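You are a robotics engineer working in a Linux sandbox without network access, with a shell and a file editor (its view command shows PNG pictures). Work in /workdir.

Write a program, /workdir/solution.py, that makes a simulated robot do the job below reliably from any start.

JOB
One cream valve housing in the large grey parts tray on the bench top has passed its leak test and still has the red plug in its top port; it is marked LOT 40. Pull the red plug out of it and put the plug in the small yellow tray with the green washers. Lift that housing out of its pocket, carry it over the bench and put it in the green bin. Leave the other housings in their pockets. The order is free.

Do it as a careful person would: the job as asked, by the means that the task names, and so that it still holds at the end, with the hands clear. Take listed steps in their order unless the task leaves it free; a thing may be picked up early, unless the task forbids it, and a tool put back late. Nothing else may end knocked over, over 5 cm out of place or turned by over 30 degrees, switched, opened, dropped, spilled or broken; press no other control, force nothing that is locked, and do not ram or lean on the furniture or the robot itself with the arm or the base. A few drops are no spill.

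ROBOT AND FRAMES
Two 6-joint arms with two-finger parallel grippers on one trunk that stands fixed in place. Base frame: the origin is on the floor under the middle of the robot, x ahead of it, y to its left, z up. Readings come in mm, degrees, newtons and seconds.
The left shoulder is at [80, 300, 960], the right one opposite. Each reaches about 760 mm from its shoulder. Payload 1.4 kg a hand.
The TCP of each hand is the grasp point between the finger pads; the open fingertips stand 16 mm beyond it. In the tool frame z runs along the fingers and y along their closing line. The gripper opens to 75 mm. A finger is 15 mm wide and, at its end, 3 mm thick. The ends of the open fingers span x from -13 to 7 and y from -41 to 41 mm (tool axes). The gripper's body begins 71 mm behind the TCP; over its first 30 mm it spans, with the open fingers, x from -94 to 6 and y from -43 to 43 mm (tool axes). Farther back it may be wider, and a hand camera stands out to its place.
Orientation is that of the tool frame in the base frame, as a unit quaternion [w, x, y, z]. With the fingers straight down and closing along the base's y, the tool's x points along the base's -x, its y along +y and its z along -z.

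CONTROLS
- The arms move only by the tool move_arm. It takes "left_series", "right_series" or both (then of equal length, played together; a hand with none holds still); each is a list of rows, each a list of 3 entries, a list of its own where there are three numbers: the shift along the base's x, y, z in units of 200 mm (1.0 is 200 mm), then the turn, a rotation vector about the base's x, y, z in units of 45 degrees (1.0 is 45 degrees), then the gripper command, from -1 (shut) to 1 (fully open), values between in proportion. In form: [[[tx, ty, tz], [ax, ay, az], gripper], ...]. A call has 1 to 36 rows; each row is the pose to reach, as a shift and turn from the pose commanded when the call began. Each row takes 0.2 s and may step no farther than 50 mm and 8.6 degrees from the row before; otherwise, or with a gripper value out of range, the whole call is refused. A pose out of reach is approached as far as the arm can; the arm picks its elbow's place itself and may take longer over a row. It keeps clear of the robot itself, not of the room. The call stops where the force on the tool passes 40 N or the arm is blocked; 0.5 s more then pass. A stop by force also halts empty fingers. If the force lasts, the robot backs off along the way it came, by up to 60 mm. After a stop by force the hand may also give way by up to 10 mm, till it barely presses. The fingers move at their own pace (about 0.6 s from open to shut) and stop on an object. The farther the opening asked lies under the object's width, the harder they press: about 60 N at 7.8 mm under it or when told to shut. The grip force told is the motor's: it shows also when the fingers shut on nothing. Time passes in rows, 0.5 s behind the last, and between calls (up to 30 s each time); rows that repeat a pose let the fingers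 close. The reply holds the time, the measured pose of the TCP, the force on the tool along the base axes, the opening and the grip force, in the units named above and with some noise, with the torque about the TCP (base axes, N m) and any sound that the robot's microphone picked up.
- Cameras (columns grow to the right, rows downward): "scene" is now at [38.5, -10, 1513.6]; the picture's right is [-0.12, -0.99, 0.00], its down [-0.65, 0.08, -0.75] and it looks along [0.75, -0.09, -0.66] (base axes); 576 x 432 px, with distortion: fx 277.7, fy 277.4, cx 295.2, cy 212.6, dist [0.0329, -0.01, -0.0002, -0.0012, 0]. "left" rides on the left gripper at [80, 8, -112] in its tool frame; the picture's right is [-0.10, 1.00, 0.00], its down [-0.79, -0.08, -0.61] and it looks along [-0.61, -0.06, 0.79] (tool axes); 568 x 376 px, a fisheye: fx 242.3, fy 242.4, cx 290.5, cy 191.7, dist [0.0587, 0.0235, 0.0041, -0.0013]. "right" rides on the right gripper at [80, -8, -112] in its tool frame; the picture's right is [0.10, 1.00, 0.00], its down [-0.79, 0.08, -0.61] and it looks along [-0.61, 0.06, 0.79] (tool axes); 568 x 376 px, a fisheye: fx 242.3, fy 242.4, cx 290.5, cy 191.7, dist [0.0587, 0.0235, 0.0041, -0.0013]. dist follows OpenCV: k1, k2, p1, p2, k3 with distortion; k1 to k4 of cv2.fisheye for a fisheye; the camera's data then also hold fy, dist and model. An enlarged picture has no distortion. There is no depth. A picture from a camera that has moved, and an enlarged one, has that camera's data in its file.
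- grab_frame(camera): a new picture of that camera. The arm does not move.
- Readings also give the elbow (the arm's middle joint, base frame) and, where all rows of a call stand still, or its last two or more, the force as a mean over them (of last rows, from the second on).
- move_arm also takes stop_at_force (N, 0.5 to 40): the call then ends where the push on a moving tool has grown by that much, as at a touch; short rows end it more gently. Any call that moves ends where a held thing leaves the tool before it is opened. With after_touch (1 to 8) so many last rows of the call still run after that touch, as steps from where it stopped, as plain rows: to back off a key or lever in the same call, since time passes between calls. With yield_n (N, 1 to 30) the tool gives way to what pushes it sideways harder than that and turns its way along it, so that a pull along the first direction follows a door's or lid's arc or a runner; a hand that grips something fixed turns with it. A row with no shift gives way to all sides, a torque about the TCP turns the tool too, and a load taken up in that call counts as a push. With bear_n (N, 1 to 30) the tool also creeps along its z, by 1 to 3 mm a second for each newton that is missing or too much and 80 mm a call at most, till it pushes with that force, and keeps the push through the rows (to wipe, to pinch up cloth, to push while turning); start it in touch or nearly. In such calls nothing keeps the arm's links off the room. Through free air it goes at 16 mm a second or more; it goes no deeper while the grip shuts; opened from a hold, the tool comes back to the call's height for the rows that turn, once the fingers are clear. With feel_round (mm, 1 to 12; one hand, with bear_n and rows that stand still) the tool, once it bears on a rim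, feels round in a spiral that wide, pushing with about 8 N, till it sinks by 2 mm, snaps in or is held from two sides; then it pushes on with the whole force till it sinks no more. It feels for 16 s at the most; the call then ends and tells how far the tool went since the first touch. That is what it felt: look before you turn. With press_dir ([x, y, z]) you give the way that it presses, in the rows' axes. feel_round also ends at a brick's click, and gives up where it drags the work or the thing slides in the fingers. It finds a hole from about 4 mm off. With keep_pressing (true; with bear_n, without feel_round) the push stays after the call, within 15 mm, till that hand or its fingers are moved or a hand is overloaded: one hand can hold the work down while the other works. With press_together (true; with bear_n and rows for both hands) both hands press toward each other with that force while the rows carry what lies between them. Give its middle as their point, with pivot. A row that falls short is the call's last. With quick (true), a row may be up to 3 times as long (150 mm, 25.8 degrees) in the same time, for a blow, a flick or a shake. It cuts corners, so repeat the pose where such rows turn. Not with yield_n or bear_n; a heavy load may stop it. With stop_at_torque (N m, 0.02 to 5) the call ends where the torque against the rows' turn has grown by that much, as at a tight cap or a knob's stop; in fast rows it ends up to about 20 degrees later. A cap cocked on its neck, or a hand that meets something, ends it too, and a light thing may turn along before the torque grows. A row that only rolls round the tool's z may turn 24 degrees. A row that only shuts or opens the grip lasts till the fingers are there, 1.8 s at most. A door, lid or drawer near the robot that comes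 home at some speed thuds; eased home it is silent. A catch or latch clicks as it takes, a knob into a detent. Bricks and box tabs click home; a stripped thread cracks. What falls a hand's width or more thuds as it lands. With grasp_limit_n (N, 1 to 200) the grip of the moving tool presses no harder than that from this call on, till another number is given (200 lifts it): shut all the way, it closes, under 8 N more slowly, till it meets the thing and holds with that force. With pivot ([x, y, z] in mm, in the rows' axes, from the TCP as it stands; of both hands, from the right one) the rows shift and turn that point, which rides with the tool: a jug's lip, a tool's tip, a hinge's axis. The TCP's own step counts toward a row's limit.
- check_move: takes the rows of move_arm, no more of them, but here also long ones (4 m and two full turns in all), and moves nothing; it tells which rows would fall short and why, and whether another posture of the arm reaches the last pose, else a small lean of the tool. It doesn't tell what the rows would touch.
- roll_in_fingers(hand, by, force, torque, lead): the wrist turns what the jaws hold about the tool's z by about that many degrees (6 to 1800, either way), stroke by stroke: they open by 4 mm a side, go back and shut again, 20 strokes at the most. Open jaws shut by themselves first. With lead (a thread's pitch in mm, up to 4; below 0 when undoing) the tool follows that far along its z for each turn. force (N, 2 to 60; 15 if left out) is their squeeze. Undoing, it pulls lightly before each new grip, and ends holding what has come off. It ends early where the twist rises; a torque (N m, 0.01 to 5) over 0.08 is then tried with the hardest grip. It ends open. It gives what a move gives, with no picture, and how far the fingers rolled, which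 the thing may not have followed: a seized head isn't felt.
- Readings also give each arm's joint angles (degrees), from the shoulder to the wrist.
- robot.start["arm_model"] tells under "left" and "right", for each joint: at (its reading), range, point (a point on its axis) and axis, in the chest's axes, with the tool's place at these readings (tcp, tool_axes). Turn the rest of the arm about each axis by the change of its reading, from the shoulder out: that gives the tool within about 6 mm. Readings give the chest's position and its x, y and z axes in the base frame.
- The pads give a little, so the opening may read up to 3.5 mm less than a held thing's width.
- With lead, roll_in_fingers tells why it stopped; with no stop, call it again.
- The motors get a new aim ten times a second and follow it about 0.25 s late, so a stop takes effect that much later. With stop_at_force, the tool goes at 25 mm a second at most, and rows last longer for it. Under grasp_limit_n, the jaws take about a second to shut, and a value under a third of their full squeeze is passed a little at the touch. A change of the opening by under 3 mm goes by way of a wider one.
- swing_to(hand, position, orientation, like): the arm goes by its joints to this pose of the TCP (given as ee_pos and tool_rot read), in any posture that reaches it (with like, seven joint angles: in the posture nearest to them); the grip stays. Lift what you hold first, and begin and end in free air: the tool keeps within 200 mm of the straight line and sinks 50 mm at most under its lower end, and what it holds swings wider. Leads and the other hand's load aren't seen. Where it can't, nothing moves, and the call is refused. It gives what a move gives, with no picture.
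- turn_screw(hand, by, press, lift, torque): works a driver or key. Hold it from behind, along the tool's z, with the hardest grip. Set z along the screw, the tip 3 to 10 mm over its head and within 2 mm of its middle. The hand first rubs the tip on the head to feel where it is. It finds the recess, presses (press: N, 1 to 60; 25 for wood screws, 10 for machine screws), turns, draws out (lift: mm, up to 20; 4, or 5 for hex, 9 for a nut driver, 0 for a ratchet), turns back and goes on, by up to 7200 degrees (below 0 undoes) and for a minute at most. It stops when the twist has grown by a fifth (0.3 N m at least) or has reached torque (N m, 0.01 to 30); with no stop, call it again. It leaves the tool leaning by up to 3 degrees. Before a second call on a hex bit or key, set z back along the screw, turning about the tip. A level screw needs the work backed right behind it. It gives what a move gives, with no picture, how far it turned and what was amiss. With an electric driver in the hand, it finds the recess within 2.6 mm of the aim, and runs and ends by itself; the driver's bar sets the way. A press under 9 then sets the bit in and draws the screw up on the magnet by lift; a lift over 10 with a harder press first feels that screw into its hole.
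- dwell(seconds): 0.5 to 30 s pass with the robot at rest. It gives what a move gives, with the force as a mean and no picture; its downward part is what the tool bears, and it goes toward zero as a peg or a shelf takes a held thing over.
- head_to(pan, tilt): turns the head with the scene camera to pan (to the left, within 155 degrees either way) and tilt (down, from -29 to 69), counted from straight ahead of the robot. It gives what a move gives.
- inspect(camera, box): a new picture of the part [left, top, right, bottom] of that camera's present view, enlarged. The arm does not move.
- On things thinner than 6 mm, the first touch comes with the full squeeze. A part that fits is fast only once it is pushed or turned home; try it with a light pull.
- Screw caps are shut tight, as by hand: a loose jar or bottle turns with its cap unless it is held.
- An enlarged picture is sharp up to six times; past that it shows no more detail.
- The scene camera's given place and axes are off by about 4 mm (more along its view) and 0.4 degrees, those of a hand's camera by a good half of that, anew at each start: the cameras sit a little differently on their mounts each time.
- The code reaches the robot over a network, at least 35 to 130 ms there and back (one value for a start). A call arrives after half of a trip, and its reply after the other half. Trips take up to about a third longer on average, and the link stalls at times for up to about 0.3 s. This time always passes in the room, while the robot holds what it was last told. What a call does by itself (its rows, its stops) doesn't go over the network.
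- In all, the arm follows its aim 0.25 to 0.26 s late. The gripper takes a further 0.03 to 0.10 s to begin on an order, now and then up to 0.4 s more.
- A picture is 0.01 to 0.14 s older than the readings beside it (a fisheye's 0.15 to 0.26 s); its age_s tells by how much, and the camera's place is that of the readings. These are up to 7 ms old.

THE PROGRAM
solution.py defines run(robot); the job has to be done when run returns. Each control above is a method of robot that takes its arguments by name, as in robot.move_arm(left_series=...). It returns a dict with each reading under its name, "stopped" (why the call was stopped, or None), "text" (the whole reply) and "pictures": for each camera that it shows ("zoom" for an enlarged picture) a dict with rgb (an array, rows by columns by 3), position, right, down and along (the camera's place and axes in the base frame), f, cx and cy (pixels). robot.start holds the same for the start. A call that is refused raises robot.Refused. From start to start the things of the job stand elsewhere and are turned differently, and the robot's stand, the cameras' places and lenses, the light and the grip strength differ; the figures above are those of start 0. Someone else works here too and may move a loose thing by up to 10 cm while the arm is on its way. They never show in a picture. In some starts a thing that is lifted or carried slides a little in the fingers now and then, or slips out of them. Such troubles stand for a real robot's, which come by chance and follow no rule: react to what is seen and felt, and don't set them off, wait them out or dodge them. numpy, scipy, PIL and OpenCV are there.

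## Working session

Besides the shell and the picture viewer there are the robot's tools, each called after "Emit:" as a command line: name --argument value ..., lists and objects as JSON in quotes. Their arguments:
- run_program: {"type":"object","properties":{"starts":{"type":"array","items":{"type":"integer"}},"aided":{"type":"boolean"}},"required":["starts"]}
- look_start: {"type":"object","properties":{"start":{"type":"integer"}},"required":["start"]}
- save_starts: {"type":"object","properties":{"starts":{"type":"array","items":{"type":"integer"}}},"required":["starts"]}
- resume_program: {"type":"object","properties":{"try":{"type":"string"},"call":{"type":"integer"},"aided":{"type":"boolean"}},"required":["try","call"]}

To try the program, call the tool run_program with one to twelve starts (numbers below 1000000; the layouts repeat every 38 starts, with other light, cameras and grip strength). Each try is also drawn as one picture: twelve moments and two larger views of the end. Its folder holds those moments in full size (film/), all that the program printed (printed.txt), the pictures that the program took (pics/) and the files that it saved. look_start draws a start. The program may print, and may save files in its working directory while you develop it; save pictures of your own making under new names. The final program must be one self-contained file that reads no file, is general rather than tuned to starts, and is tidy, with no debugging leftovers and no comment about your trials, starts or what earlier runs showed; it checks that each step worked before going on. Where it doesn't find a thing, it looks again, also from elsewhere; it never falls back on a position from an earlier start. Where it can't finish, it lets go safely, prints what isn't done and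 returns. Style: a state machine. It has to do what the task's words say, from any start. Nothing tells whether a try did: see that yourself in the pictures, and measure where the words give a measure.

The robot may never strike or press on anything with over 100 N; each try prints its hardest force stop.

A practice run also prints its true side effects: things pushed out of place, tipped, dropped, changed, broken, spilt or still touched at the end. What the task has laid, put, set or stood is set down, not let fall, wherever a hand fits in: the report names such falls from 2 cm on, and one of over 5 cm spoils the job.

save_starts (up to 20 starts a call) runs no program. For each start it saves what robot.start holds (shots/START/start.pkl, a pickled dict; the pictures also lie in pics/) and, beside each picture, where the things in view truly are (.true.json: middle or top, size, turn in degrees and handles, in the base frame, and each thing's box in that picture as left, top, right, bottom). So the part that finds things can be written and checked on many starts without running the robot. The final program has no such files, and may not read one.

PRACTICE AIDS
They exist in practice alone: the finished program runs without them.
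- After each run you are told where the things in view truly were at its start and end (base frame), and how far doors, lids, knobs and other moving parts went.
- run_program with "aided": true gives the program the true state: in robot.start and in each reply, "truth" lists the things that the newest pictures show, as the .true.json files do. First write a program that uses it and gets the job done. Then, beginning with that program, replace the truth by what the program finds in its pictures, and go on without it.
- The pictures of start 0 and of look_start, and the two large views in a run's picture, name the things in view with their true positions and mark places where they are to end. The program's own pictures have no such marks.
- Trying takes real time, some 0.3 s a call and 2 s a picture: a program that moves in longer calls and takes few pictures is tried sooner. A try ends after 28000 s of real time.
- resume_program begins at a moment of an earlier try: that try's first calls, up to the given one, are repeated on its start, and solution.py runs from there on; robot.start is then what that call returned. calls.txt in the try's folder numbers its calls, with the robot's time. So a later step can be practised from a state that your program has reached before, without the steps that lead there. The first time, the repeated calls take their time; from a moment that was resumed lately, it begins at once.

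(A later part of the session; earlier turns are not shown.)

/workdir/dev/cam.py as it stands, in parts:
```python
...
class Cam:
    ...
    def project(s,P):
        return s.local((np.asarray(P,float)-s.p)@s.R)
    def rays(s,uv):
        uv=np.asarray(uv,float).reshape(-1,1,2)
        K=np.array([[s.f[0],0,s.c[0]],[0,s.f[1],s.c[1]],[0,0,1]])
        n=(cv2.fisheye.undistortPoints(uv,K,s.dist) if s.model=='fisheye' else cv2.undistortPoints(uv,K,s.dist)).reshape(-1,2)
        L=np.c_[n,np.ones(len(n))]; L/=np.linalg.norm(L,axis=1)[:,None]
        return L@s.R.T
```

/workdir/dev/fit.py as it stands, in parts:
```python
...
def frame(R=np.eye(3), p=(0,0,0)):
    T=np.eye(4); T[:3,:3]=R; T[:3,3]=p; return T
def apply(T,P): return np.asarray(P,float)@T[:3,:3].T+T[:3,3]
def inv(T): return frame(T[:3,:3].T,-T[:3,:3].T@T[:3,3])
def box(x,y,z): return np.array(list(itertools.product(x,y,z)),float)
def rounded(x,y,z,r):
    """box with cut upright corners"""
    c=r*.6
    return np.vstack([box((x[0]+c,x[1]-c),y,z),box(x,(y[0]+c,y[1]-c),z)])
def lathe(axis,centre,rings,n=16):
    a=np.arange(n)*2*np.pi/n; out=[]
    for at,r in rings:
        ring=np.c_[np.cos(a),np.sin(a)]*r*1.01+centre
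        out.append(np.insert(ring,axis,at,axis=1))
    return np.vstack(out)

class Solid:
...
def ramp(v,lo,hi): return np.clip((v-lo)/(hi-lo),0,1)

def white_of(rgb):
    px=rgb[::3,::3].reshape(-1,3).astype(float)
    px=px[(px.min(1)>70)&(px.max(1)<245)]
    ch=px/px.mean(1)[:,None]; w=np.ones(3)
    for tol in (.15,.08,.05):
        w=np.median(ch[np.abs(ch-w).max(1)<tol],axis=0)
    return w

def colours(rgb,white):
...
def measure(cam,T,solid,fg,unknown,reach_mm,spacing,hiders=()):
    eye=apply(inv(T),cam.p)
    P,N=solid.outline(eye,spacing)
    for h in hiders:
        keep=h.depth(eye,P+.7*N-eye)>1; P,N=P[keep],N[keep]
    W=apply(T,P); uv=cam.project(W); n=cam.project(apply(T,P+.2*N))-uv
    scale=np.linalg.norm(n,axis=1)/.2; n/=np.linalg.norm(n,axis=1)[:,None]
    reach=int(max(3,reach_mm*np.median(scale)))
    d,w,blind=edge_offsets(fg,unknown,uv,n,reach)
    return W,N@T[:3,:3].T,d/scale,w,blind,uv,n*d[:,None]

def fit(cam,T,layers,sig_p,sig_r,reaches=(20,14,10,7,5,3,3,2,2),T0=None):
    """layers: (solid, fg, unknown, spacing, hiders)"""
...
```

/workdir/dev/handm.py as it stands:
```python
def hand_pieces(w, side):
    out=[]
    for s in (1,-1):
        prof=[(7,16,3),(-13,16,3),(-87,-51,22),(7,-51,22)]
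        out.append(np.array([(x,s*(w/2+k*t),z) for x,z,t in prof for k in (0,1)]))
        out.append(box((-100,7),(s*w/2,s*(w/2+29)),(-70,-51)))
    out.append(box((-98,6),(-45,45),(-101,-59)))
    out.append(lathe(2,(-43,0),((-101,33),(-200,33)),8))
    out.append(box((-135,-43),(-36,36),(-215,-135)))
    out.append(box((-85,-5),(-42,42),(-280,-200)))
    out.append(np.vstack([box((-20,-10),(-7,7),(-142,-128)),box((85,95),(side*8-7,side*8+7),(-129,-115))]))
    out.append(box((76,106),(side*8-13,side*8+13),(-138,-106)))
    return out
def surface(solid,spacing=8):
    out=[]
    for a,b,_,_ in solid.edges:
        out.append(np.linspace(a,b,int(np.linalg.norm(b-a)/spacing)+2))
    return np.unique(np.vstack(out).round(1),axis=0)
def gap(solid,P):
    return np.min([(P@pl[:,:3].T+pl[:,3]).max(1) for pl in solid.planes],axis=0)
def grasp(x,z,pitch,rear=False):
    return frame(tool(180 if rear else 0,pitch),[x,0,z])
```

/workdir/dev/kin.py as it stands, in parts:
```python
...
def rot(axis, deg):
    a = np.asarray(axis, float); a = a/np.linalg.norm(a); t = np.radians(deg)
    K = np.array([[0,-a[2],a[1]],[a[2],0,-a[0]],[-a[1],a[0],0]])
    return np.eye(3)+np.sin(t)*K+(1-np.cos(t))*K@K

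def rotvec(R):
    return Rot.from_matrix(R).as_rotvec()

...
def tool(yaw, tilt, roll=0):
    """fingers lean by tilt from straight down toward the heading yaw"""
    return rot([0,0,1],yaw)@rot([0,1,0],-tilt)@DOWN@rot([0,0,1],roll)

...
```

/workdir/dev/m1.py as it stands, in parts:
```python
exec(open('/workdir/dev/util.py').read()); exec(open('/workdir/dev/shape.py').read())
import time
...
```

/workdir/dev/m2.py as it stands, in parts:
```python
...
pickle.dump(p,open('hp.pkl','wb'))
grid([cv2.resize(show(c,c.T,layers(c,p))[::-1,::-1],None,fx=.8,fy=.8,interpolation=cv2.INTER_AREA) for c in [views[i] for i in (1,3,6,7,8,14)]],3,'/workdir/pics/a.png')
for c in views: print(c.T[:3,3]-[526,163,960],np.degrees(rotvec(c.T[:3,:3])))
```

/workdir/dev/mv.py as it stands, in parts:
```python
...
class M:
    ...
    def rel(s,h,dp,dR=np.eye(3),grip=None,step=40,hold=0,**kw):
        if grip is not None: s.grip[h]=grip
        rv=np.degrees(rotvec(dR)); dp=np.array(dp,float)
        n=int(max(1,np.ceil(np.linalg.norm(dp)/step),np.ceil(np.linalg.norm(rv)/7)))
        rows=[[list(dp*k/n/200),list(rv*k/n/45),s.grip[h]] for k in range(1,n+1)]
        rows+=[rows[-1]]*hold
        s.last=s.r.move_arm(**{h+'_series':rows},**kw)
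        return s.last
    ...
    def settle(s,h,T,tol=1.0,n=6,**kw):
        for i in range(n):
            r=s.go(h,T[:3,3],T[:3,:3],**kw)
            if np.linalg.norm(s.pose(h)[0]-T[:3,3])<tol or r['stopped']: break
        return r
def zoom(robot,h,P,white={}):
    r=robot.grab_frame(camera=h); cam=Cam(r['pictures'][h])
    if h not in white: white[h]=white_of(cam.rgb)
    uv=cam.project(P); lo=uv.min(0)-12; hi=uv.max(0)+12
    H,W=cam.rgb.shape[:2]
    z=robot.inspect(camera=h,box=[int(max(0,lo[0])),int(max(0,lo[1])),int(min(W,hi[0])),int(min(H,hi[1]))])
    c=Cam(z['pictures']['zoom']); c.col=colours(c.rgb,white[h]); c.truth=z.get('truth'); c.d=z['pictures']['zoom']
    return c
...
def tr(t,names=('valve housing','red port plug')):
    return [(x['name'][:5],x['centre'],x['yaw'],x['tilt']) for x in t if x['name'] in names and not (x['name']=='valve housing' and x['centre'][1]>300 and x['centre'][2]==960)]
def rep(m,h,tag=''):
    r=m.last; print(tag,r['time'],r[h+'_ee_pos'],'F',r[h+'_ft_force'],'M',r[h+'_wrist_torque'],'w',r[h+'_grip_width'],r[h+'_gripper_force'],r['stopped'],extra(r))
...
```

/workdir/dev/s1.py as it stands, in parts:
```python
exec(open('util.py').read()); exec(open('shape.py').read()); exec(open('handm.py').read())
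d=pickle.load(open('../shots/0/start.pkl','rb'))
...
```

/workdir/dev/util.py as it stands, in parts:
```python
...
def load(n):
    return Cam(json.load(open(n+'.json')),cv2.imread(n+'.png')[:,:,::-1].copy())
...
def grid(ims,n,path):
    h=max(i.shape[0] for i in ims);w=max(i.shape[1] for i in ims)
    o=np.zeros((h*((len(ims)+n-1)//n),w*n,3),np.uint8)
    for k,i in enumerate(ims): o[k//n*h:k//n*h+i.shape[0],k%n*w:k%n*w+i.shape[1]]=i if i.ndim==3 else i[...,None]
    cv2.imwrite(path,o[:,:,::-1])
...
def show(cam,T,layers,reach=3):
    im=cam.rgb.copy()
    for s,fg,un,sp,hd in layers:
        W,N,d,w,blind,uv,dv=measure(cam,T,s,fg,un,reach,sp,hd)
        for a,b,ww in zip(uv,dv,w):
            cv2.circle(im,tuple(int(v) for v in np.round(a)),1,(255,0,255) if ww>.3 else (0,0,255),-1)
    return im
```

Emit:
run_program --starts '[0]' --aided true

```text
start 0: the program ran to its end; ended at 75 s after 102 calls; force stops 0; side effects: housing plugged is still touched; picture: runs/008_start0/film.png
truly, at the start (base frame, mm): valve housing middle [526.0, 163.0, 960.0], turned 0.0 degrees; red port plug middle [521.0, 163.0, 993.0], turned 0.0 degrees; yellow small parts tray middle [555.0, -14.0, 912.0], turned -42.0 degrees; green parts bin middle [535.0, -275.0, 962.0], turned 8.0 degrees; valve housing middle [526.0, 373.0, 960.0], turned 0.0 degrees; parts tray middle [575.0, 320.0, 911.0], turned 90.0 degrees; valve housing middle [526.0, 478.0, 960.0], turned 0.0 degrees; top spares drawer middle [567.0, -363.0, 762.0], slid to 0.0 (shut 0.0, open 400.0); fibre sealing washer middle [561.0, -51.0, 905.0], turned -42.0 degrees; top tool drawer middle [567.0, 82.0, 762.0], slid to 0.0 (shut 0.0, open 400.0); fibre sealing washer middle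 [516.0, -6.0, 905.0], turned -42.0 degrees; fibre sealing washer middle [520.0, -7.0, 908.0], turned -42.0 degrees; fibre sealing washer middle [547.0, 22.0, 905.0], turned -42.0 degrees; fibre sealing washer middle [547.0, -17.0, 905.0], turned -42.0 degrees; second spares drawer middle [561.0, -363.0, 589.0], slid to 0.0 (shut 0.0, open 400.0); fibre sealing washer middle [589.0, -22.0, 908.0], turned -42.0 degrees
truly, at the end (base frame, mm): valve housing middle [491.0, 35.0, 1068.0], turned -44.0 degrees; red port plug middle [490.0, 40.0, 1101.0], turned -44.0 degrees; yellow small parts tray middle [555.0, -14.0, 912.0], turned -42.0 degrees; green parts bin middle [535.0, -275.0, 962.0], turned 8.0 degrees; fibre sealing washer middle [520.0, -7.0, 908.0], turned -42.0 degrees; fibre sealing washer middle [547.0, 22.0, 905.0], turned -42.0 degrees; fibre sealing washer middle [547.0, -17.0, 905.0], turned -42.0 degrees; fibre sealing washer middle [589.0, -22.0, 908.0], turned -42.0 degrees; fibre sealing washer middle [561.0, -51.0, 905.0], turned -42.0 degrees; fibre sealing washer middle [592.0, -22.0, 905.0], turned -42.0 degrees; parts tray middle [575.0, 320.0, 911.0], turned 90.0 degrees; valve housing middle [525.0, 373.0, 960.0], turned 0.0 degrees; top tool drawer middle [567.0, 82.0, 762.0], slid to 0.0 (shut 0.0, open 400.0); parts scale tare button middle [739.0, -230.0, 919.0], slid to -0.0 (shut 0.0, open 2.0); valve housing middle [526.0, 478.0, 960.0], turned 0.0 degrees; top spares drawer middle [567.0, -363.0, 762.0], slid to 0.0 (shut 0.0, open 400.0)
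truly, parts that move: top spares drawer slides from 0 (shut) to 400 (open) mm: 0 at the start, 0 to 0 on the way, 0 at the end; top tool drawer slides from 0 (shut) to 400 (open) mm: 0 at the start, 0 to 0 on the way, 0 at the end; second spares drawer slides from 0 (shut) to 400 (open) mm: 0 at the start, 0 to 0 on the way, 0 at the end; second tool drawer slides from 0 (shut) to 400 (open) mm: 0 at the start, 0 to 0 on the way, 0 at the end; parts scale tare button slides from 0 (shut) to 2 (open) mm: -0 at the start, -0 to -0 on the way, -0 at the end
16.2] F [0.8, 1.7, -0.9] M [-0.05, -0.07, -0.1] w 75.1 0.0 None []
[517.8 163.3 965.8] [ 5.7 -0.6 -1.6] 0.7258064516129032 0.7701863354037267
 19.5 [430.3, 162.4, 1003.9] F [-3.3, 1.0, -3.2] M [-0.09, -0.06, 0.05] w 75.1 0.1 None []
at 26.3 [469.4, 164.1, 979.4] F [1.0, -0.7, -0.8] M [0.0, -0.04, 0.02] w 75.1 0.1 None []
shut 28.3 [469.3, 163.9, 979.8] F [0.0, -1.3, 0.1] M [0.0, -0.03, 0.07] w 37.5 60.1 None []
[('valve', [526.0, 163.0, 960.0], 0.0, 1), ('red p', [521.0, 163.0, 993.0], 0.0, 1)]
up 30.4 [464.4, 164.8, 1036.4] F [0.4, -0.1, -4.3] M [0.01, -0.02, -0.07] w 37.5 60.2 None []
[('valve', [519.0, 164.0, 1013.0], -1.0, 3), ('red p', [516.0, 164.0, 1046.0], -1.0, 3)]
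 34.6 [456.9, 75.0, 1089.5] F [-4.2, 1.2, -3.1] M [-0.01, -0.01, 0.02] w 37.5 59.9 None []
[ 490.8   41.  1072.5] [('valve', [491.0, 37.0, 1070.0], -44.0, 6), ('red p', [490.0, 43.0, 1103.0], -44.0, 6)]
 38.2 [450.3, 65.5, 1084.6] F [2.7, -1.5, 0.7] M [0.11, 0.15, -0.09] w 37.5 60.0 None []
[ 491.2   38.4 1070.9] [('valve', [494.0, 34.0, 1064.0], -44.0, 30), ('red p', [478.0, 26.0, 1093.0], -44.0, 30)]
 43.0 [463.8, 79.5, 1083.4] F [-7.7, 0.1, -4.6] M [0.12, 0.04, 0.11] w 37.5 59.7 None []
[ 490.8   38.7 1069.3] [('valve', [491.0, 35.0, 1072.0], -44.0, 42), ('red p', [504.0, 54.0, 1097.0], -44.0, 42)]
 47.2 [467.8, 85.8, 1074.6] F [1.1, -0.3, 0.5] M [0.07, 0.02, 0.06] w 37.5 59.5 None []
[ 489.9   40.  1072. ] [('valve', [493.0, 40.0, 1076.0], -46.0, 86), ('red p', [513.0, 67.0, 1078.0], -46.0, 86)]
 54.5 [444.7, 62.7, 1071.8] F [-0.7, 1.0, 0.5] M [0.05, 0.14, 0.04] w 37.3 59.7 None []
[ 490.4   40.4 1068.7] [('valve', [497.0, 35.0, 1061.0], -46.0, 75), ('red p', [470.0, 17.0, 1069.0], -46.0, 75)]
 59.9 [486.1, 88.3, 1085.2] F [-6.8, -0.7, -6.4] M [0.14, -0.01, 0.07] w 37.3 60.0 None []
[ 490.2   40.5 1068. ] [('valve', [485.0, 37.0, 1070.0], -83.0, 7), ('red p', [488.0, 42.0, 1103.0], -83.0, 7)]
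 64.1 [485.5, 90.1, 1069.0] F [4.2, -1.4, -1.2] M [0.07, -0.02, 0.06] w 37.3 60.5 None []
[ 489.2   39.3 1069.4] [('valve', [481.0, 37.0, 1067.0], -100.0, 47), ('red p', [460.0, 51.0, 1089.0], -100.0, 47)]
 70.0 [441.7, 39.6, 1092.6] F [0.0, -0.4, 2.0] M [0.12, 0.14, 0.01] w 37.5 59.7 None []
[ 489.7   39.8 1075.7] [('valve', [497.0, 38.0, 1071.0], 1.0, 5), ('red p', [493.0, 41.0, 1104.0], 1.0, 5)]
 74.0 [457.2, 73.7, 1087.0] F [-4.1, 1.0, -5.0] M [0.0, 0.0, 0.07] w 37.5 60.1 None []
[ 491.    39.7 1069.9] [('valve', [491.0, 35.0, 1068.0], -44.0, 6), ('red p', [490.0, 40.0, 1101.0], -44.0, 6)]
```

```bash
cd /workdir/dev; head -4 ../runs/008_start0/printed.txt
python3 - <<'E'
exec(open('/workdir/dev/util.py').read())
log=pickle.load(open('../runs/008_start0/log.pkl','rb'))
ims=[]
for i,(cam,T,d) in enumerate(log):
    im=d['rgb'] if cam=='scene' else d['rgb'][::-1,::-1]
    im=cv2.resize(im,None,fx=.5,fy=.5,interpolation=cv2.INTER_AREA); cv2.putText(im,str(i),(5,20),0,.7,(255,0,255),2); ims.append(im)
grid(ims,6,'/workdir/pics/a.png')
E
```

```text
[515.7 162.5 967.1] [ 5.5 -0.1 -2.1] 0.8074866310160428 0.8862559241706162
 11.7 [380.2, 162.7, 1030.3] F [-1.6, 2.4, -1.6] M [-0.01, -0.04, -0.03] w 75.1 0.0 None []
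[518.3 162.7 966.5] [ 5.9 -0.3 -2. ] 0.8269230769230769 0.8342245989304813
 16.8 [406.6, 161.7, 1016.2] F [0.8, 1.7, -0.9] M [-0.05, -0.07, -0.1] w 75.1 0.0 None []
```

View /workdir/pics/a.png

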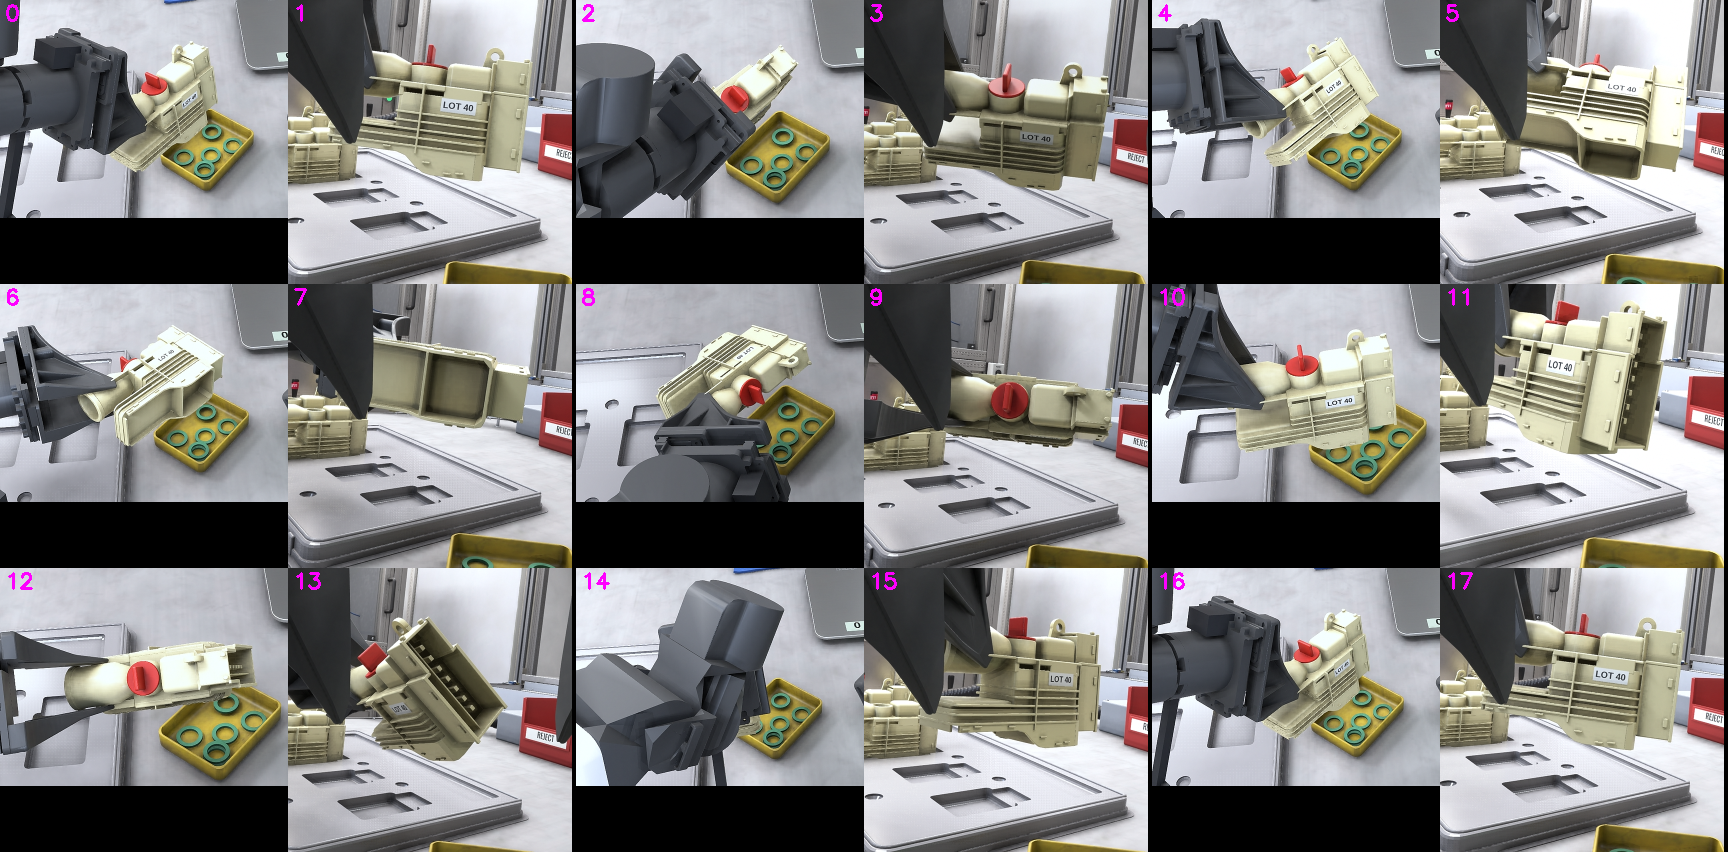

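```bash
cd /workdir/dev; cat > shape.py <<'E'
HP=dict(sx0=-70,sy=25,sz0=-36,sz1=-14, bx0=-23,bx1=46,by=23.5,bz1=14.5, rx1=74,ry=18,rz0=-45, ux0=46,ux1=74,uy=14,uz=40,
 hx0=11,hy=15.5,hz=31, tx0=-74,tx1=-37,tr=19,tz=19,tx2=-18,tr2=12.5, ex=45,ey=8,ez=45,er=7.5, pr=14, px=-5,
 fz0=28.7,fz1=30.5,fr=14.5,tw=10,tt=1.7,ttop=45.5, railx=-61,railz=14,raily=22, ftx0=-20,ftx1=-3,ftx2=43,fty=22,ftz=-52,tw2=1.5)
def housing(p,foot=True):
    q=type('q',(),p)
    return [rounded((q.sx0,q.bx1),(-q.sy,q.sy),(q.sz0,q.sz1),7), rounded((q.bx0,q.bx1),(-q.by,q.by),(q.sz1-1,q.bz1),4),
      box((q.bx1-1,q.rx1),(-q.ry,q.ry),(q.rz0 if foot else -38,q.bz1)), box((q.ux0,q.ux1),(-q.uy,q.uy),(q.bz1-1,q.uz)),
      np.vstack([box((q.hx0,q.ux0+1),(-q.hy,q.hy),(q.bz1-1,q.hz-3)),box((q.hx0+3,q.ux0+1),(3-q.hy,q.hy-3),(q.hz,))]), lathe(2,(q.px,0),((q.bz1-1,q.pr),(q.fz0,q.pr))),
      lathe(0,(0,q.tz),((q.tx0,q.tr),(q.tx1,q.tr),(q.tx2,q.tr2))), lathe(1,(q.ex,q.ez),((q.ey-1.5,q.er),(q.ey+1.5,q.er)),10),
      box((q.railx,q.bx0+1),(-q.raily,q.raily),(q.railz-1.5,q.railz+1.5))]+(
      [np.vstack([box((q.ftx0,q.ftx2),(-q.fty,q.fty),(q.sz0+1,)),box((q.ftx1,q.ftx2),(-q.fty,q.fty),(q.ftz,))])] if foot else [])
def plug(p):
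    q=type('q',(),p)
    return [lathe(2,(q.px,0),((q.fz0,q.fr),(q.fz1,q.fr)),24),box((q.px-q.tt,q.px+q.tt),(-q.tw,q.tw),(q.fz1-.5,q.ttop))]
E
cat > m3.py <<'E'
exec(open('util.py').read()); exec(open('shape.py').read())
log=pickle.load(open('../runs/008_start0/log.pkl','rb'))
W={'scene':white_of(load('../runs/008_start0/pics/000_scene').rgb),'right':white_of(load('../runs/008_start0/pics/000_right').rgb),'left':white_of(load('../runs/008_start0/pics/000_left').rgb)}
print({k:v.round(3).tolist() for k,v in W.items()})
views=[]
for i,(cam,T,d) in enumerate(log):
    if i in (14,): continue
    c=Cam(d); c.col=colours(c.rgb,W[cam]); c.T=T@frame(rot([1,0,0],-5),[4,0,0]); c.foot=True; c.name=f'{i}{cam}'; views.append(c)
Ts=pickle.load(open('T.pkl','rb'))
for k,n in enumerate(('005','009','012','015','020','026','029','033','039','042','047','051','017','022')):
    if n in('047','042','051'): continue
    c=load('../runs/005_start0/pics/'+n+'_zoom'); c.col=colours(c.rgb,W['left' if k<8 or k>11 else 'right']); c.T=Ts[k]; c.foot=False; c.name=n; views.append(c)
for c in views:
    c.col['dark']=ramp(-c.rgb.max(2).astype(np.float32),-125,-105)*(1-c.col['cream'])*(1-c.col['red']) if c.foot else c.col['dark']
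def solids(p): return {f:(Solid(housing(p,f)),Solid(plug(p))) for f in (True,False)}
def layers(c,S):
    H,P=S[c.foot]
    return [(H,c.col['cream'],np.maximum(c.col['red'],c.col['dark']),1.5,()),(P,c.col['red'],c.col['dark'],1,(H,))]
p=dict(HP); S=solids(p)
for c in views: c.T,c.sc,_=fit(c,c.T,layers(c,S),15,6)
keys=[k for k in p if k not in ('tx0','rx1','ttop','tw2')]
def edge_ix(s):
    from scipy.spatial import cKDTree
    t=cKDTree(s.points); return t.query(s.edges[:,0])[1],t.query(s.edges[:,1])[1]
def verts(p,f,l): return np.vstack(housing(p,f) if l==0 else plug(p))
p0=dict(p)
for it,reach in enumerate((5,4,3,3,2.5,2,2,2,2,2)):
    S=solids(p); nK=len(keys); n=nK+6*len(views); A=np.zeros((n,n)); b=np.zeros(n); tot=[]
    dV={(f,l):np.stack([(verts(dict(p,**{k:p[k]+.1}),f,l)-verts(p,f,l))/.1 for k in keys],-1) for f in (True,False) for l in (0,1)}
    for v,c in enumerate(views):
        for l,(s,fg,un,sp,hd) in enumerate(layers(c,S)):
            Wp,N,d,w,blind=measure(c,c.T,s,fg,un,reach,sp,hd)[:5]
            if not len(d): continue
            P=apply(inv(c.T),Wp); a,e=s.edges[:,0],s.edges[:,1]-s.edges[:,0]
            t=np.clip(np.einsum('pek,ek->pe',P[:,None]-a,e)/(e*e).sum(1),0,1); j=np.linalg.norm(a+t[...,None]*e-P[:,None],axis=2).argmin(1); t=t[np.arange(len(j)),j]
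            ia,ib=edge_ix(s); D=dV[c.foot,l]; dP=D[ia[j]]*(1-t)[:,None,None]+D[ib[j]]*t[:,None,None]
            J=np.zeros((len(d),n)); J[:,:nK]=np.einsum('pk,pkm->pm',N@c.T[:3,:3],dP); J[:,nK+6*v:nK+6*v+6]=np.c_[N,np.cross(Wp-c.T[:3,3],N)]
            ww=w/(1+(d/(reach/3))**2); A+=J.T@(J*ww[:,None]); b+=J.T@(ww*d); tot+=list(np.abs(d[w>.3]))
    A[np.arange(nK),np.arange(nK)]+=.3; b[:nK]-=.1*np.array([p[k]-p0[k] for k in keys])
    A[np.arange(nK,n),np.arange(nK,n)]+=np.tile([.01]*3+[30]*3,len(views))
    x=np.linalg.solve(A,b)
    for k,dx in zip(keys,x): p[k]+=float(dx)
    for v,c in enumerate(views):
        y=x[nK+6*v:nK+6*v+6]; c.T=frame(Rot.from_rotvec(y[3:]).as_matrix()@c.T[:3,:3],c.T[:3,3]+y[:3])
    print(it,np.median(tot),np.mean(tot),len(tot))
print({k:round(v,1) for k,v in p.items()}); pickle.dump(p,open('hp.pkl','wb'))
S=solids(p)
for c in views:
    c.T,c.sc,_=fit(c,c.T,layers(c,S),15,6,(2,2)); print(c.name,c.T[:3,3],np.degrees(rotvec(c.T[:3,:3])),round(c.sc,2))
grid([show(c,c.T,layers(c,S))[::(1 if 'scene' in c.name else -1),::(1 if 'scene' in c.name else -1)] for c in [views[i] for i in (1,7,9,4,10,20)]],3,'/workdir/pics/a.png')
E
python3 m3.py
```

```text
{'scene': [0.979, 0.992, 1.03], 'right': [1.004, 1.0, 0.996], 'left': [1.013, 1.003, 0.983]}
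numpy/_core/fromnumeric.py:3860: RuntimeWarning: Mean of empty slice.
  return _methods._mean(a, axis=axis, dtype=dtype,
numpy/_core/_methods.py:144: RuntimeWarning: invalid value encountered in scalar divide
  ret = ret.dtype.type(ret / rcount)
Traceback (most recent call last):
  File "/workdir/dev/m3.py", line 20, in <module>
    for c in views: c.T,c.sc,_=fit(c,c.T,layers(c,S),15,6)
                               ~~~^^^^^^^^^^^^^^^^^^^^^^^^
  File "<string>", line 107, in fit
  File "<string>", line 99, in measure
  File "<string>", line 79, in edge_offsets
cv2.error: OpenCV(4.12.0) /io/opencv/modules/imgproc/src/imgwarp.cpp:1703: error: (-215:Assertion failed) !_map1.empty() in function 'remap'
```

View /workdir/pics/a.png

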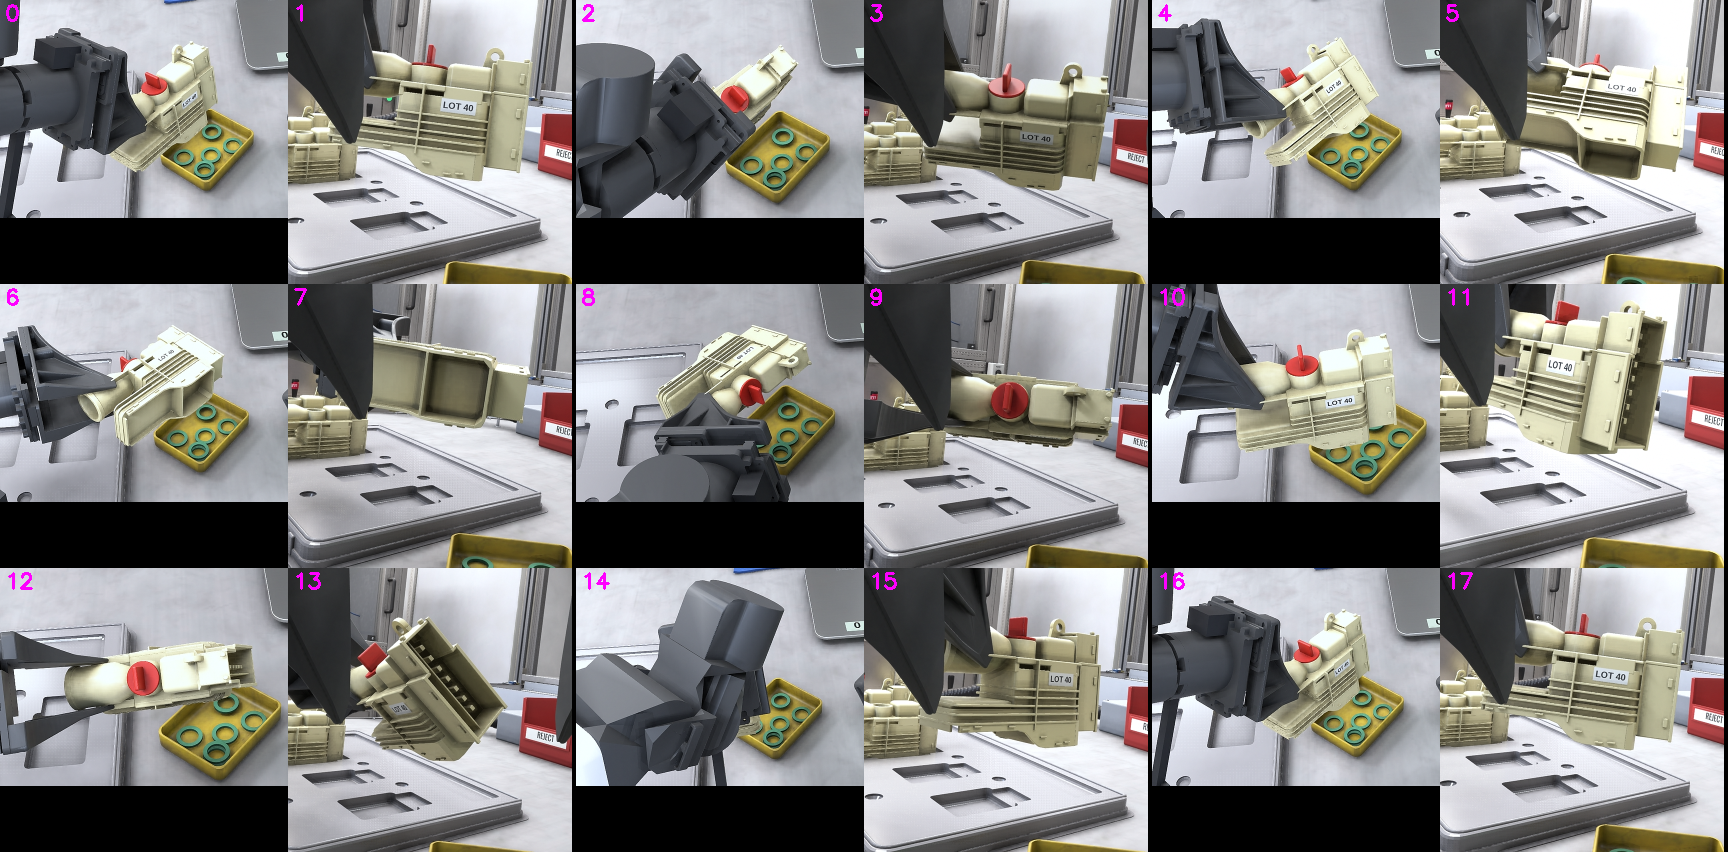

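```bash
cd /workdir/dev; python3 - <<'E'
s=open('fit.py').read()
s=s.replace("    W=apply(T,P); uv=cam.project(W); n=","    if not len(P): return P,N,np.zeros(0),np.zeros(0),np.zeros(0,bool),P[:,:2],P[:,:2]\n    W=apply(T,P); uv=cam.project(W); n=")
open('fit.py','w').write(s)
E
python3 m3.py && python3 -c "
import cv2; im=cv2.imread('/workdir/pics/a.png'); cv2.imwrite('/workdir/pics/b.png',cv2.resize(im,None,fx=.85,fy=.85,interpolation=cv2.INTER_AREA))"
```

```text
{'scene': [0.979, 0.992, 1.03], 'right': [1.004, 1.0, 0.996], 'left': [1.013, 1.003, 0.983]}
0 0.4190741071547435 0.943932983029633 6853
1 0.3772134340240175 0.7045214737312938 6874
2 0.34937390601057083 0.5982146413655468 6836
3 0.32701360813811947 0.5816126167910598 6843
4 0.30888639770019094 0.5449076511558678 6787
5 0.28672817220818564 0.4972920265235515 6718
6 0.26373497315555133 0.484896614431919 6709
7 0.25253305761367945 0.47628638477743684 6709
8 0.2474428525009587 0.47400333220072993 6686
9 0.2406008487474382 0.46681314189822987 6682
{'sx0': -70.0, 'sy': 26.2, 'sz0': -37.5, 'sz1': -18.0, 'bx0': -22.2, 'bx1': 47.4, 'by': 22.7, 'bz1': 15.2, 'rx1': 74, 'ry': 17.8, 'rz0': -41.4, 'ux0': 45.9, 'ux1': 73.9, 'uy': 13.7, 'uz': 39.5, 'hx0': 10.4, 'hy': 16.4, 'hz': 31.1, 'tx0': -74, 'tx1': -37.2, 'tr': 17.8, 'tz': 17.9, 'tx2': -18.2, 'tr2': 11.9, 'ex': 45.4, 'ey': 8.5, 'ez': 42.5, 'er': 8.6, 'pr': 13.8, 'px': -5.1, 'fz0': 28.6, 'fz1': 30.5, 'fr': 14.3, 'tw': 9.8, 'tt': 1.5, 'ttop': 45.5, 'railx': -57.7, 'railz': 11.0, 'raily': 23.4, 'ftx0': -16.6, 'ftx1': 4.6, 'ftx2': 46.3, 'fty': 25.9, 'ftz': -51.5, 'tw2': 1.5}
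0scene [ 489.    31.7 1077.7] [ -5.2   3.2 -44.2] 0.86
1right [ 487.8   43.4 1094.7] [ -1.4   3.1 -44.7] 0.92
2scene [ 500.2   29.  1064.1] [ 28.6 -12.4 -44.2] 0.84
3right [ 491.1   41.7 1088.2] [ 32.  -11.6 -43.6] 0.74
4scene [ 488.7   29.5 1079.7] [-38.9  18.2 -41.7] 0.88
5right [ 473.    30.6 1070.9] [-14.5   6.9 -51.1] 0.28
6scene [ 492.6   34.9 1080.7] [-79.4  36.6 -35.1] 0.75
7right [ 483.    40.  1098.4] [-80.5  39.7 -35.8] 0.9
8scene [ 495.2   30.1 1068.3] [ 70.  -30.7 -38.1] 0.96
9right [ 495.2   44.5 1085.1] [ 73.8 -30.4 -38.1] 0.95
10scene [ 482.7   31.4 1078.2] [ -4.4   4.6 -83.5] 0.9
11right [ 502.1   55.5 1075.7] [ -5.4   6.7 -92.5] 0.22
12scene [ 480.4   31.6 1073.7] [ 20.4 -46.9 -88.6] 0.94
13right [ 479.1   43.4 1091.8] [ 23.4 -46.5 -89.6] 0.93
15right [ 493.4   44.5 1095.4] [-1.3 -0.1  0.8] 0.88
16scene [ 489.1   29.2 1075. ] [ -5.3   3.6 -44.1] 0.86
17right [ 487.5   40.4 1091.9] [ -1.9   3.6 -44. ] 0.91
005 [526.6 154.4 967.4] [ 4.3  3.7 -4.8] 0.82
009 [521.4 154.8 967.8] [ 6.6  0.3 -1.5] 0.65
012 [531.2 162.9 965.2] [ 3.8 -0.7 -5. ] 0.88
015 [531.1 164.  962.7] [ 3.7  1.3 -5.3] 0.81
020 [529.9 164.3 964.2] [ 4.2  1.8 -4.8] 0.79
026 [529.6 164.6 965. ] [ 3.8 -0.7 -5.1] 0.87
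029 [526.4 163.9 958.1] [ 5.  -1.7 -4.4] 0.91
033 [526.5 161.6 958.2] [ 4.2 -2.4 -4.5] 0.88
039 [523.5 166.  977.3] [ 0.2  0.2 -3. ] 0.78
017 [529.7 163.9 963.8] [ 3.1  1.4 -4.9] 0.86
022 [519.8 164.7 966.7] [ 4.1  7.7 -4.1] 0.81
```

View /workdir/pics/b.png

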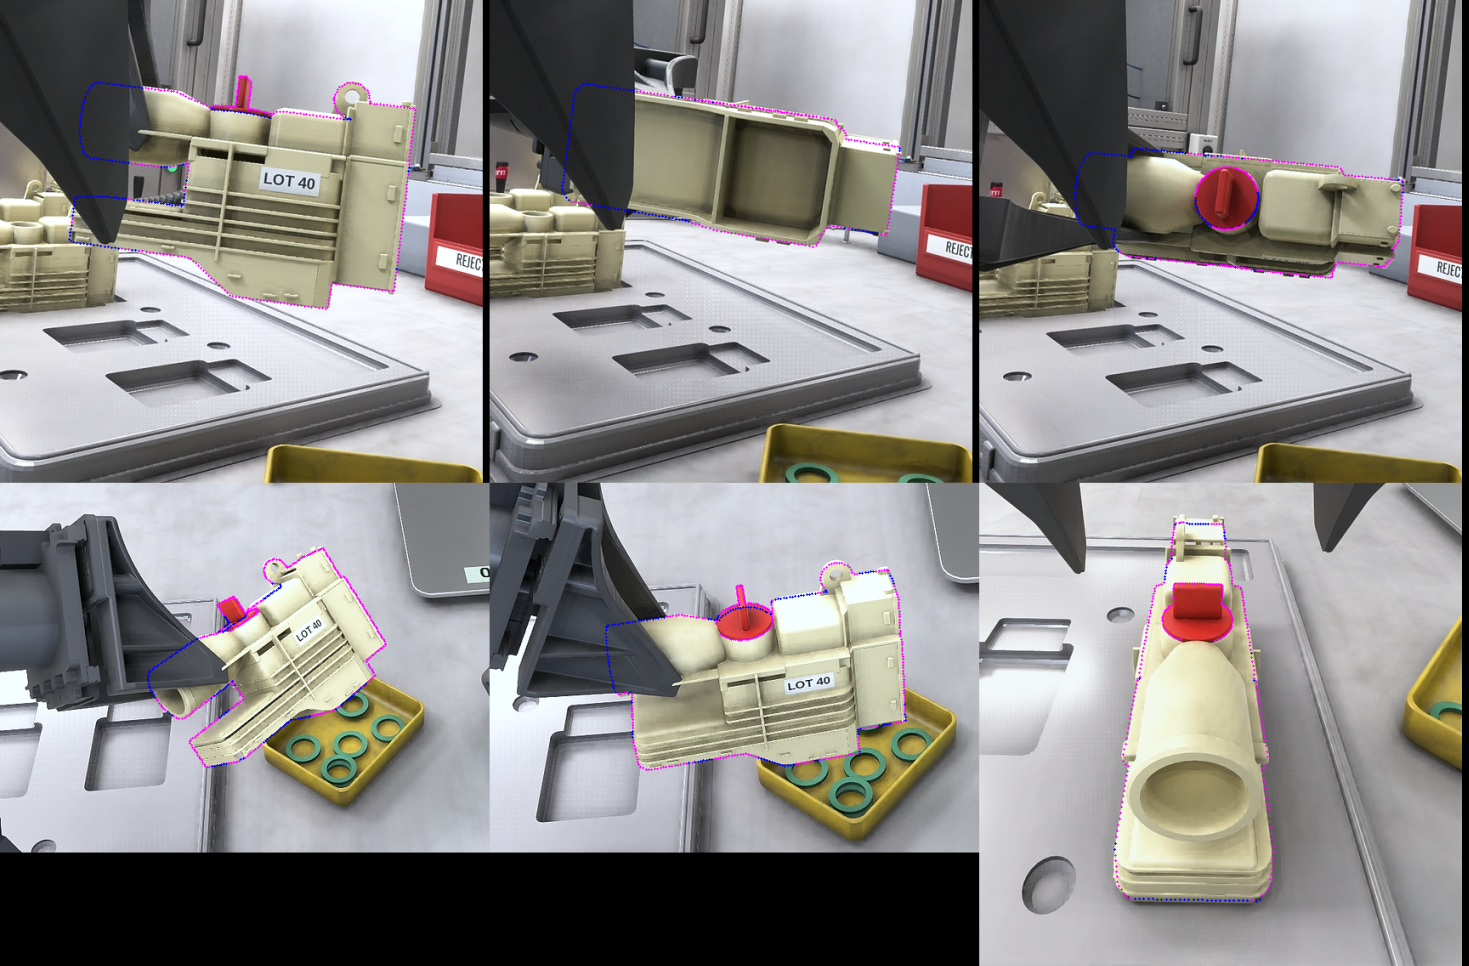

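```bash
cd /workdir/dev; python3 - <<'E'
import pickle
p=pickle.load(open('hp.pkl','rb'))
s=open('shape.py').read()
open('shape.py','w').write(s+'HP.update(%r)\n'%{k:round(float(v),1) for k,v in p.items()})
E
cat >> fit.py <<'E'
def coarse(c,T,pieces_fg,unknown,mm=40):
    px=c.f[0]/np.linalg.norm(c.p-T[:3,3]); k=min(1,.6/px); r=int(mm*px*k); score=0
    for pieces,fg,wt in pieces_fg:
        f=cv2.resize((2*fg-1)*(1-unknown),None,fx=k,fy=k,interpolation=cv2.INTER_AREA); m=np.zeros(f.shape,np.uint8)
        for P in pieces: cv2.fillConvexPoly(m,cv2.convexHull(((c.project(apply(T,P))+.5)*k).astype(np.int32)),1)
        t=2.*m-cv2.dilate(m,np.ones((9,9)))
        score=score+wt*cv2.matchTemplate(np.pad(f,r).astype(np.float32),t.astype(np.float32),cv2.TM_CCORR)
    v,u=np.unravel_index(score.argmax(),score.shape)
    uv=c.project(T[:3,3]); ray=c.rays(uv+(np.array([u,v])-r)/k)[0]
    return frame(T[:3,:3],c.p+ray*np.linalg.norm(c.p-T[:3,3]))
E
cat > e6.py <<'E'
def run(robot):
    m=M(robot); m.grip['left']=-1
    H=Solid(housing(HP));P=Solid(plug(HP))
    T=m.T('left')@inv(grasp(-52,17,62))
    G=frame(tool(90,50),[-5,2,32.5])@frame(p=[-7,0,-16])
    for k,(back,up) in enumerate(((70,20),(30,10),(12,6))):
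        m.settle('right',T@frame(p=[0,0,up])@G@frame(p=[0,0,-back]),grip=1 if k<1 else -.45,step=20)
        robot.dwell(seconds=.5)
        c=zoom(robot,'right',apply(T,box((-80,80),(-30,30),(-60,60))))
        T=coarse(c,T,[(housing(HP),c.col['cream'],1),(plug(HP),c.col['red'],3)],c.col['dark'])
        L=[(H,c.col['cream'],np.maximum(c.col['red'],c.col['dark']),2,()),(P,c.col['red'],c.col['dark'],.7,(H,))]
        T,sc,vis=fit(c,T,L,15,6,(10,7,5,3,3,2,2))
        print(T[:3,3],np.degrees(rotvec(T[:3,:3])),sc,vis,tr(c.truth)); rep(m,'right')
    m.settle('right',T@G,step=5); rep(m,'right','at')
    c=zoom(robot,'right',apply(T,box((-25,15),(-25,25),(20,50))))
    m.rel('right',[0,0,0],grip=-1,hold=4); rep(m,'right','shut')
    c=zoom(robot,'right',apply(T,box((-25,15),(-25,25),(20,50)))); print(tr(c.truth))
    for i in range(12):
        m.rel('right',T[:3,2]*5,step=2.5); rep(m,'right','up'); print('     L',m.last['left_ee_pos'],m.last['left_ft_force'],m.last['left_grip_width'],tr(robot.grab_frame(camera='right')['truth']))
    c=zoom(robot,'right',apply(m.T('right'),box((-25,25),(-25,25),(-10,40))))
E
cat kin.py cam.py fit.py shape.py handm.py mv.py e6.py > ../solution.py
```

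```text
(no output)
```

Emit:
resume_program --try "008_start0" --call 102 --aided true

```text
start 0: the program ran to its end; ended at 115 s after 64 calls; force stops 0; side effects: housing plugged is still touched; picture: runs/009_start0/film.png
truly, at the start (base frame, mm): valve housing middle [526.0, 163.0, 960.0], turned 0.0 degrees; red port plug middle [521.0, 163.0, 993.0], turned 0.0 degrees; yellow small parts tray middle [555.0, -14.0, 912.0], turned -42.0 degrees; green parts bin middle [535.0, -275.0, 962.0], turned 8.0 degrees; valve housing middle [526.0, 373.0, 960.0], turned 0.0 degrees; parts tray middle [575.0, 320.0, 911.0], turned 90.0 degrees; valve housing middle [526.0, 478.0, 960.0], turned 0.0 degrees; top spares drawer middle [567.0, -363.0, 762.0], slid to 0.0 (shut 0.0, open 400.0); fibre sealing washer middle [561.0, -51.0, 905.0], turned -42.0 degrees; top tool drawer middle [567.0, 82.0, 762.0], slid to 0.0 (shut 0.0, open 400.0); fibre sealing washer middle [516.0, -6.0, 905.0], turned -42.0 degrees; fibre sealing washer middle [520.0, -7.0, 908.0], turned -42.0 degrees; fibre sealing washer middle [547.0, 22.0, 905.0], turned -42.0 degrees; fibre sealing washer middle [547.0, -17.0, 905.0], turned -42.0 degrees; second spares drawer middle [561.0, -363.0, 589.0], slid to 0.0 (shut 0.0, open 400.0); fibre sealing washer middle [589.0, -22.0, 908.0], turned -42.0 degrees
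truly, at the end (base frame, mm): valve housing middle [492.0, 35.0, 1069.0], turned -44.0 degrees; red port plug middle [492.0, 41.0, 1102.0], turned -44.0 degrees; yellow small parts tray middle [555.0, -14.0, 912.0], turned -42.0 degrees; green parts bin middle [535.0, -275.0, 962.0], turned 8.0 degrees; fibre sealing washer middle [520.0, -7.0, 908.0], turned -42.0 degrees; fibre sealing washer middle [516.0, -6.0, 905.0], turned -42.0 degrees; fibre sealing washer middle [547.0, 22.0, 905.0], turned -42.0 degrees; fibre sealing washer middle [547.0, -17.0, 905.0], turned -42.0 degrees; fibre sealing washer middle [589.0, -22.0, 908.0], turned -42.0 degrees; fibre sealing washer middle [561.0, -51.0, 905.0], turned -42.0 degrees; fibre sealing washer middle [592.0, -22.0, 905.0], turned -42.0 degrees; parts tray middle [575.0, 320.0, 911.0], turned 90.0 degrees; valve housing middle [525.0, 373.0, 960.0], turned 0.0 degrees; top tool drawer middle [567.0, 82.0, 762.0], slid to 0.0 (shut 0.0, open 400.0); parts scale tare button middle [739.0, -230.0, 919.0], slid to -0.0 (shut 0.0, open 2.0); valve housing middle [526.0, 478.0, 960.0], turned 0.0 degrees
truly, parts that move: top spares drawer slides from 0 (shut) to 400 (open) mm: 0 at the start, 0 to 0 on the way, 0 at the end; top tool drawer slides from 0 (shut) to 400 (open) mm: 0 at the start, 0 to 0 on the way, 0 at the end; second spares drawer slides from 0 (shut) to 400 (open) mm: 0 at the start, 0 to 0 on the way, 0 at the end; second tool drawer slides from 0 (shut) to 400 (open) mm: 0 at the start, 0 to 0 on the way, 0 at the end; parts scale tare button slides from 0 (shut) to 2 (open) mm: -0 at the start, -0 to -0 on the way, -0 at the end
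 short by 5.0 mm and 0.0 degrees)"]
     L [458.2, 73.7, 1088.2] [-1.8, 1.7, -2.8] 37.2 [('valve', [492.0, 35.0, 1069.0], -44.0, 6), ('red p', [492.0, 41.0, 1102.0], -44.0, 6)]
up 109.4 [457.8, 18.0, 1149.9] F [-0.2, 0.6, -1.3] M [-0.11, 0.04, 0.02] w 0.0 40.5 None ["right hand out of reach, approached as far as the arm can: row 2 (row 2: the arm can't take that pose from this posture; short by 4.0 mm and 0.0 degrees)"]
     L [458.2, 73.7, 1088.3] [-1.9, 1.5, -1.9] 37.2 [('valve', [492.0, 35.0, 1069.0], -44.0, 6), ('red p', [492.0, 41.0, 1102.0], -44.0, 6)]
up 110.4 [457.4, 17.3, 1151.6] F [1.0, -0.1, -1.1] M [-0.07, 0.04, 0.03] w 0.0 40.4 None ["right hand out of reach, approached as far as the arm can: row 2 (row 2: the arm can't take that pose from this posture; short by 4.0 mm and 0.0 degrees)"]
     L [458.3, 73.7, 1088.3] [-2.1, 0.2, -2.5] 37.2 [('valve', [492.0, 35.0, 1069.0], -44.0, 6), ('red p', [492.0, 41.0, 1102.0], -44.0, 6)]
up 111.4 [457.2, 17.1, 1153.0] F [1.6, 1.0, -1.0] M [-0.09, 0.05, -0.01] w 0.0 39.6 None ["right hand out of reach, approached as far as the arm can: row 2 (row 2: the arm can't take that pose from this posture; short by 3.0 mm and 0.0 degrees)"]
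     L [458.3, 73.7, 1088.3] [-2.1, 0.5, -2.6] 37.2 [('valve', [492.0, 35.0, 1069.0], -44.0, 6), ('red p', [492.0, 41.0, 1102.0], -44.0, 6)]
up 112.4 [456.4, 16.9, 1153.4] F [0.6, 0.3, -0.5] M [-0.07, 0.0, 0.06] w 0.0 40.1 None ["right hand out of reach, approached as far as the arm can: row 2 (row 2: the arm can't take that pose from this posture; short by 4.0 mm and 0.0 degrees)"]
     L [458.3, 73.7, 1088.3] [-1.8, 1.2, -2.6] 37.2 [('valve', [492.0, 35.0, 1069.0], -44.0, 6), ('red p', [492.0, 41.0, 1102.0], -44.0, 6)]
up 113.4 [456.0, 16.6, 1155.4] F [0.9, 0.7, -1.9] M [-0.02, 0.0, 0.02] w 0.0 39.8 None ["right hand out of reach, approached as far as the arm can: row 2 (row 2: the arm can't take that pose from this posture; short by 5.0 mm and 0.0 degrees)"]
     L [458.3, 73.7, 1088.3] [-2.8, 1.1, -2.5] 37.2 [('valve', [492.0, 35.0, 1069.0], -44.0, 6), ('red p', [492.0, 41.0, 1102.0], -44.0, 6)]
up 114.4 [455.5, 16.5, 1156.0] F [0.6, 0.7, -1.8] M [-0.11, 0.01, 0.05] w 0.0 40.7 None ["right hand out of reach, approached as far as the arm can: row 2 (row 2: the arm can't take that pose from this posture; short by 4.0 mm and 0.0 degrees)"]
     L [458.3, 73.7, 1088.3] [-1.9, 0.2, -1.9] 37.2 [('valve', [492.0, 35.0, 1069.0], -44.0, 6), ('red p', [492.0, 41.0, 1102.0], -44.0, 6)]
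```

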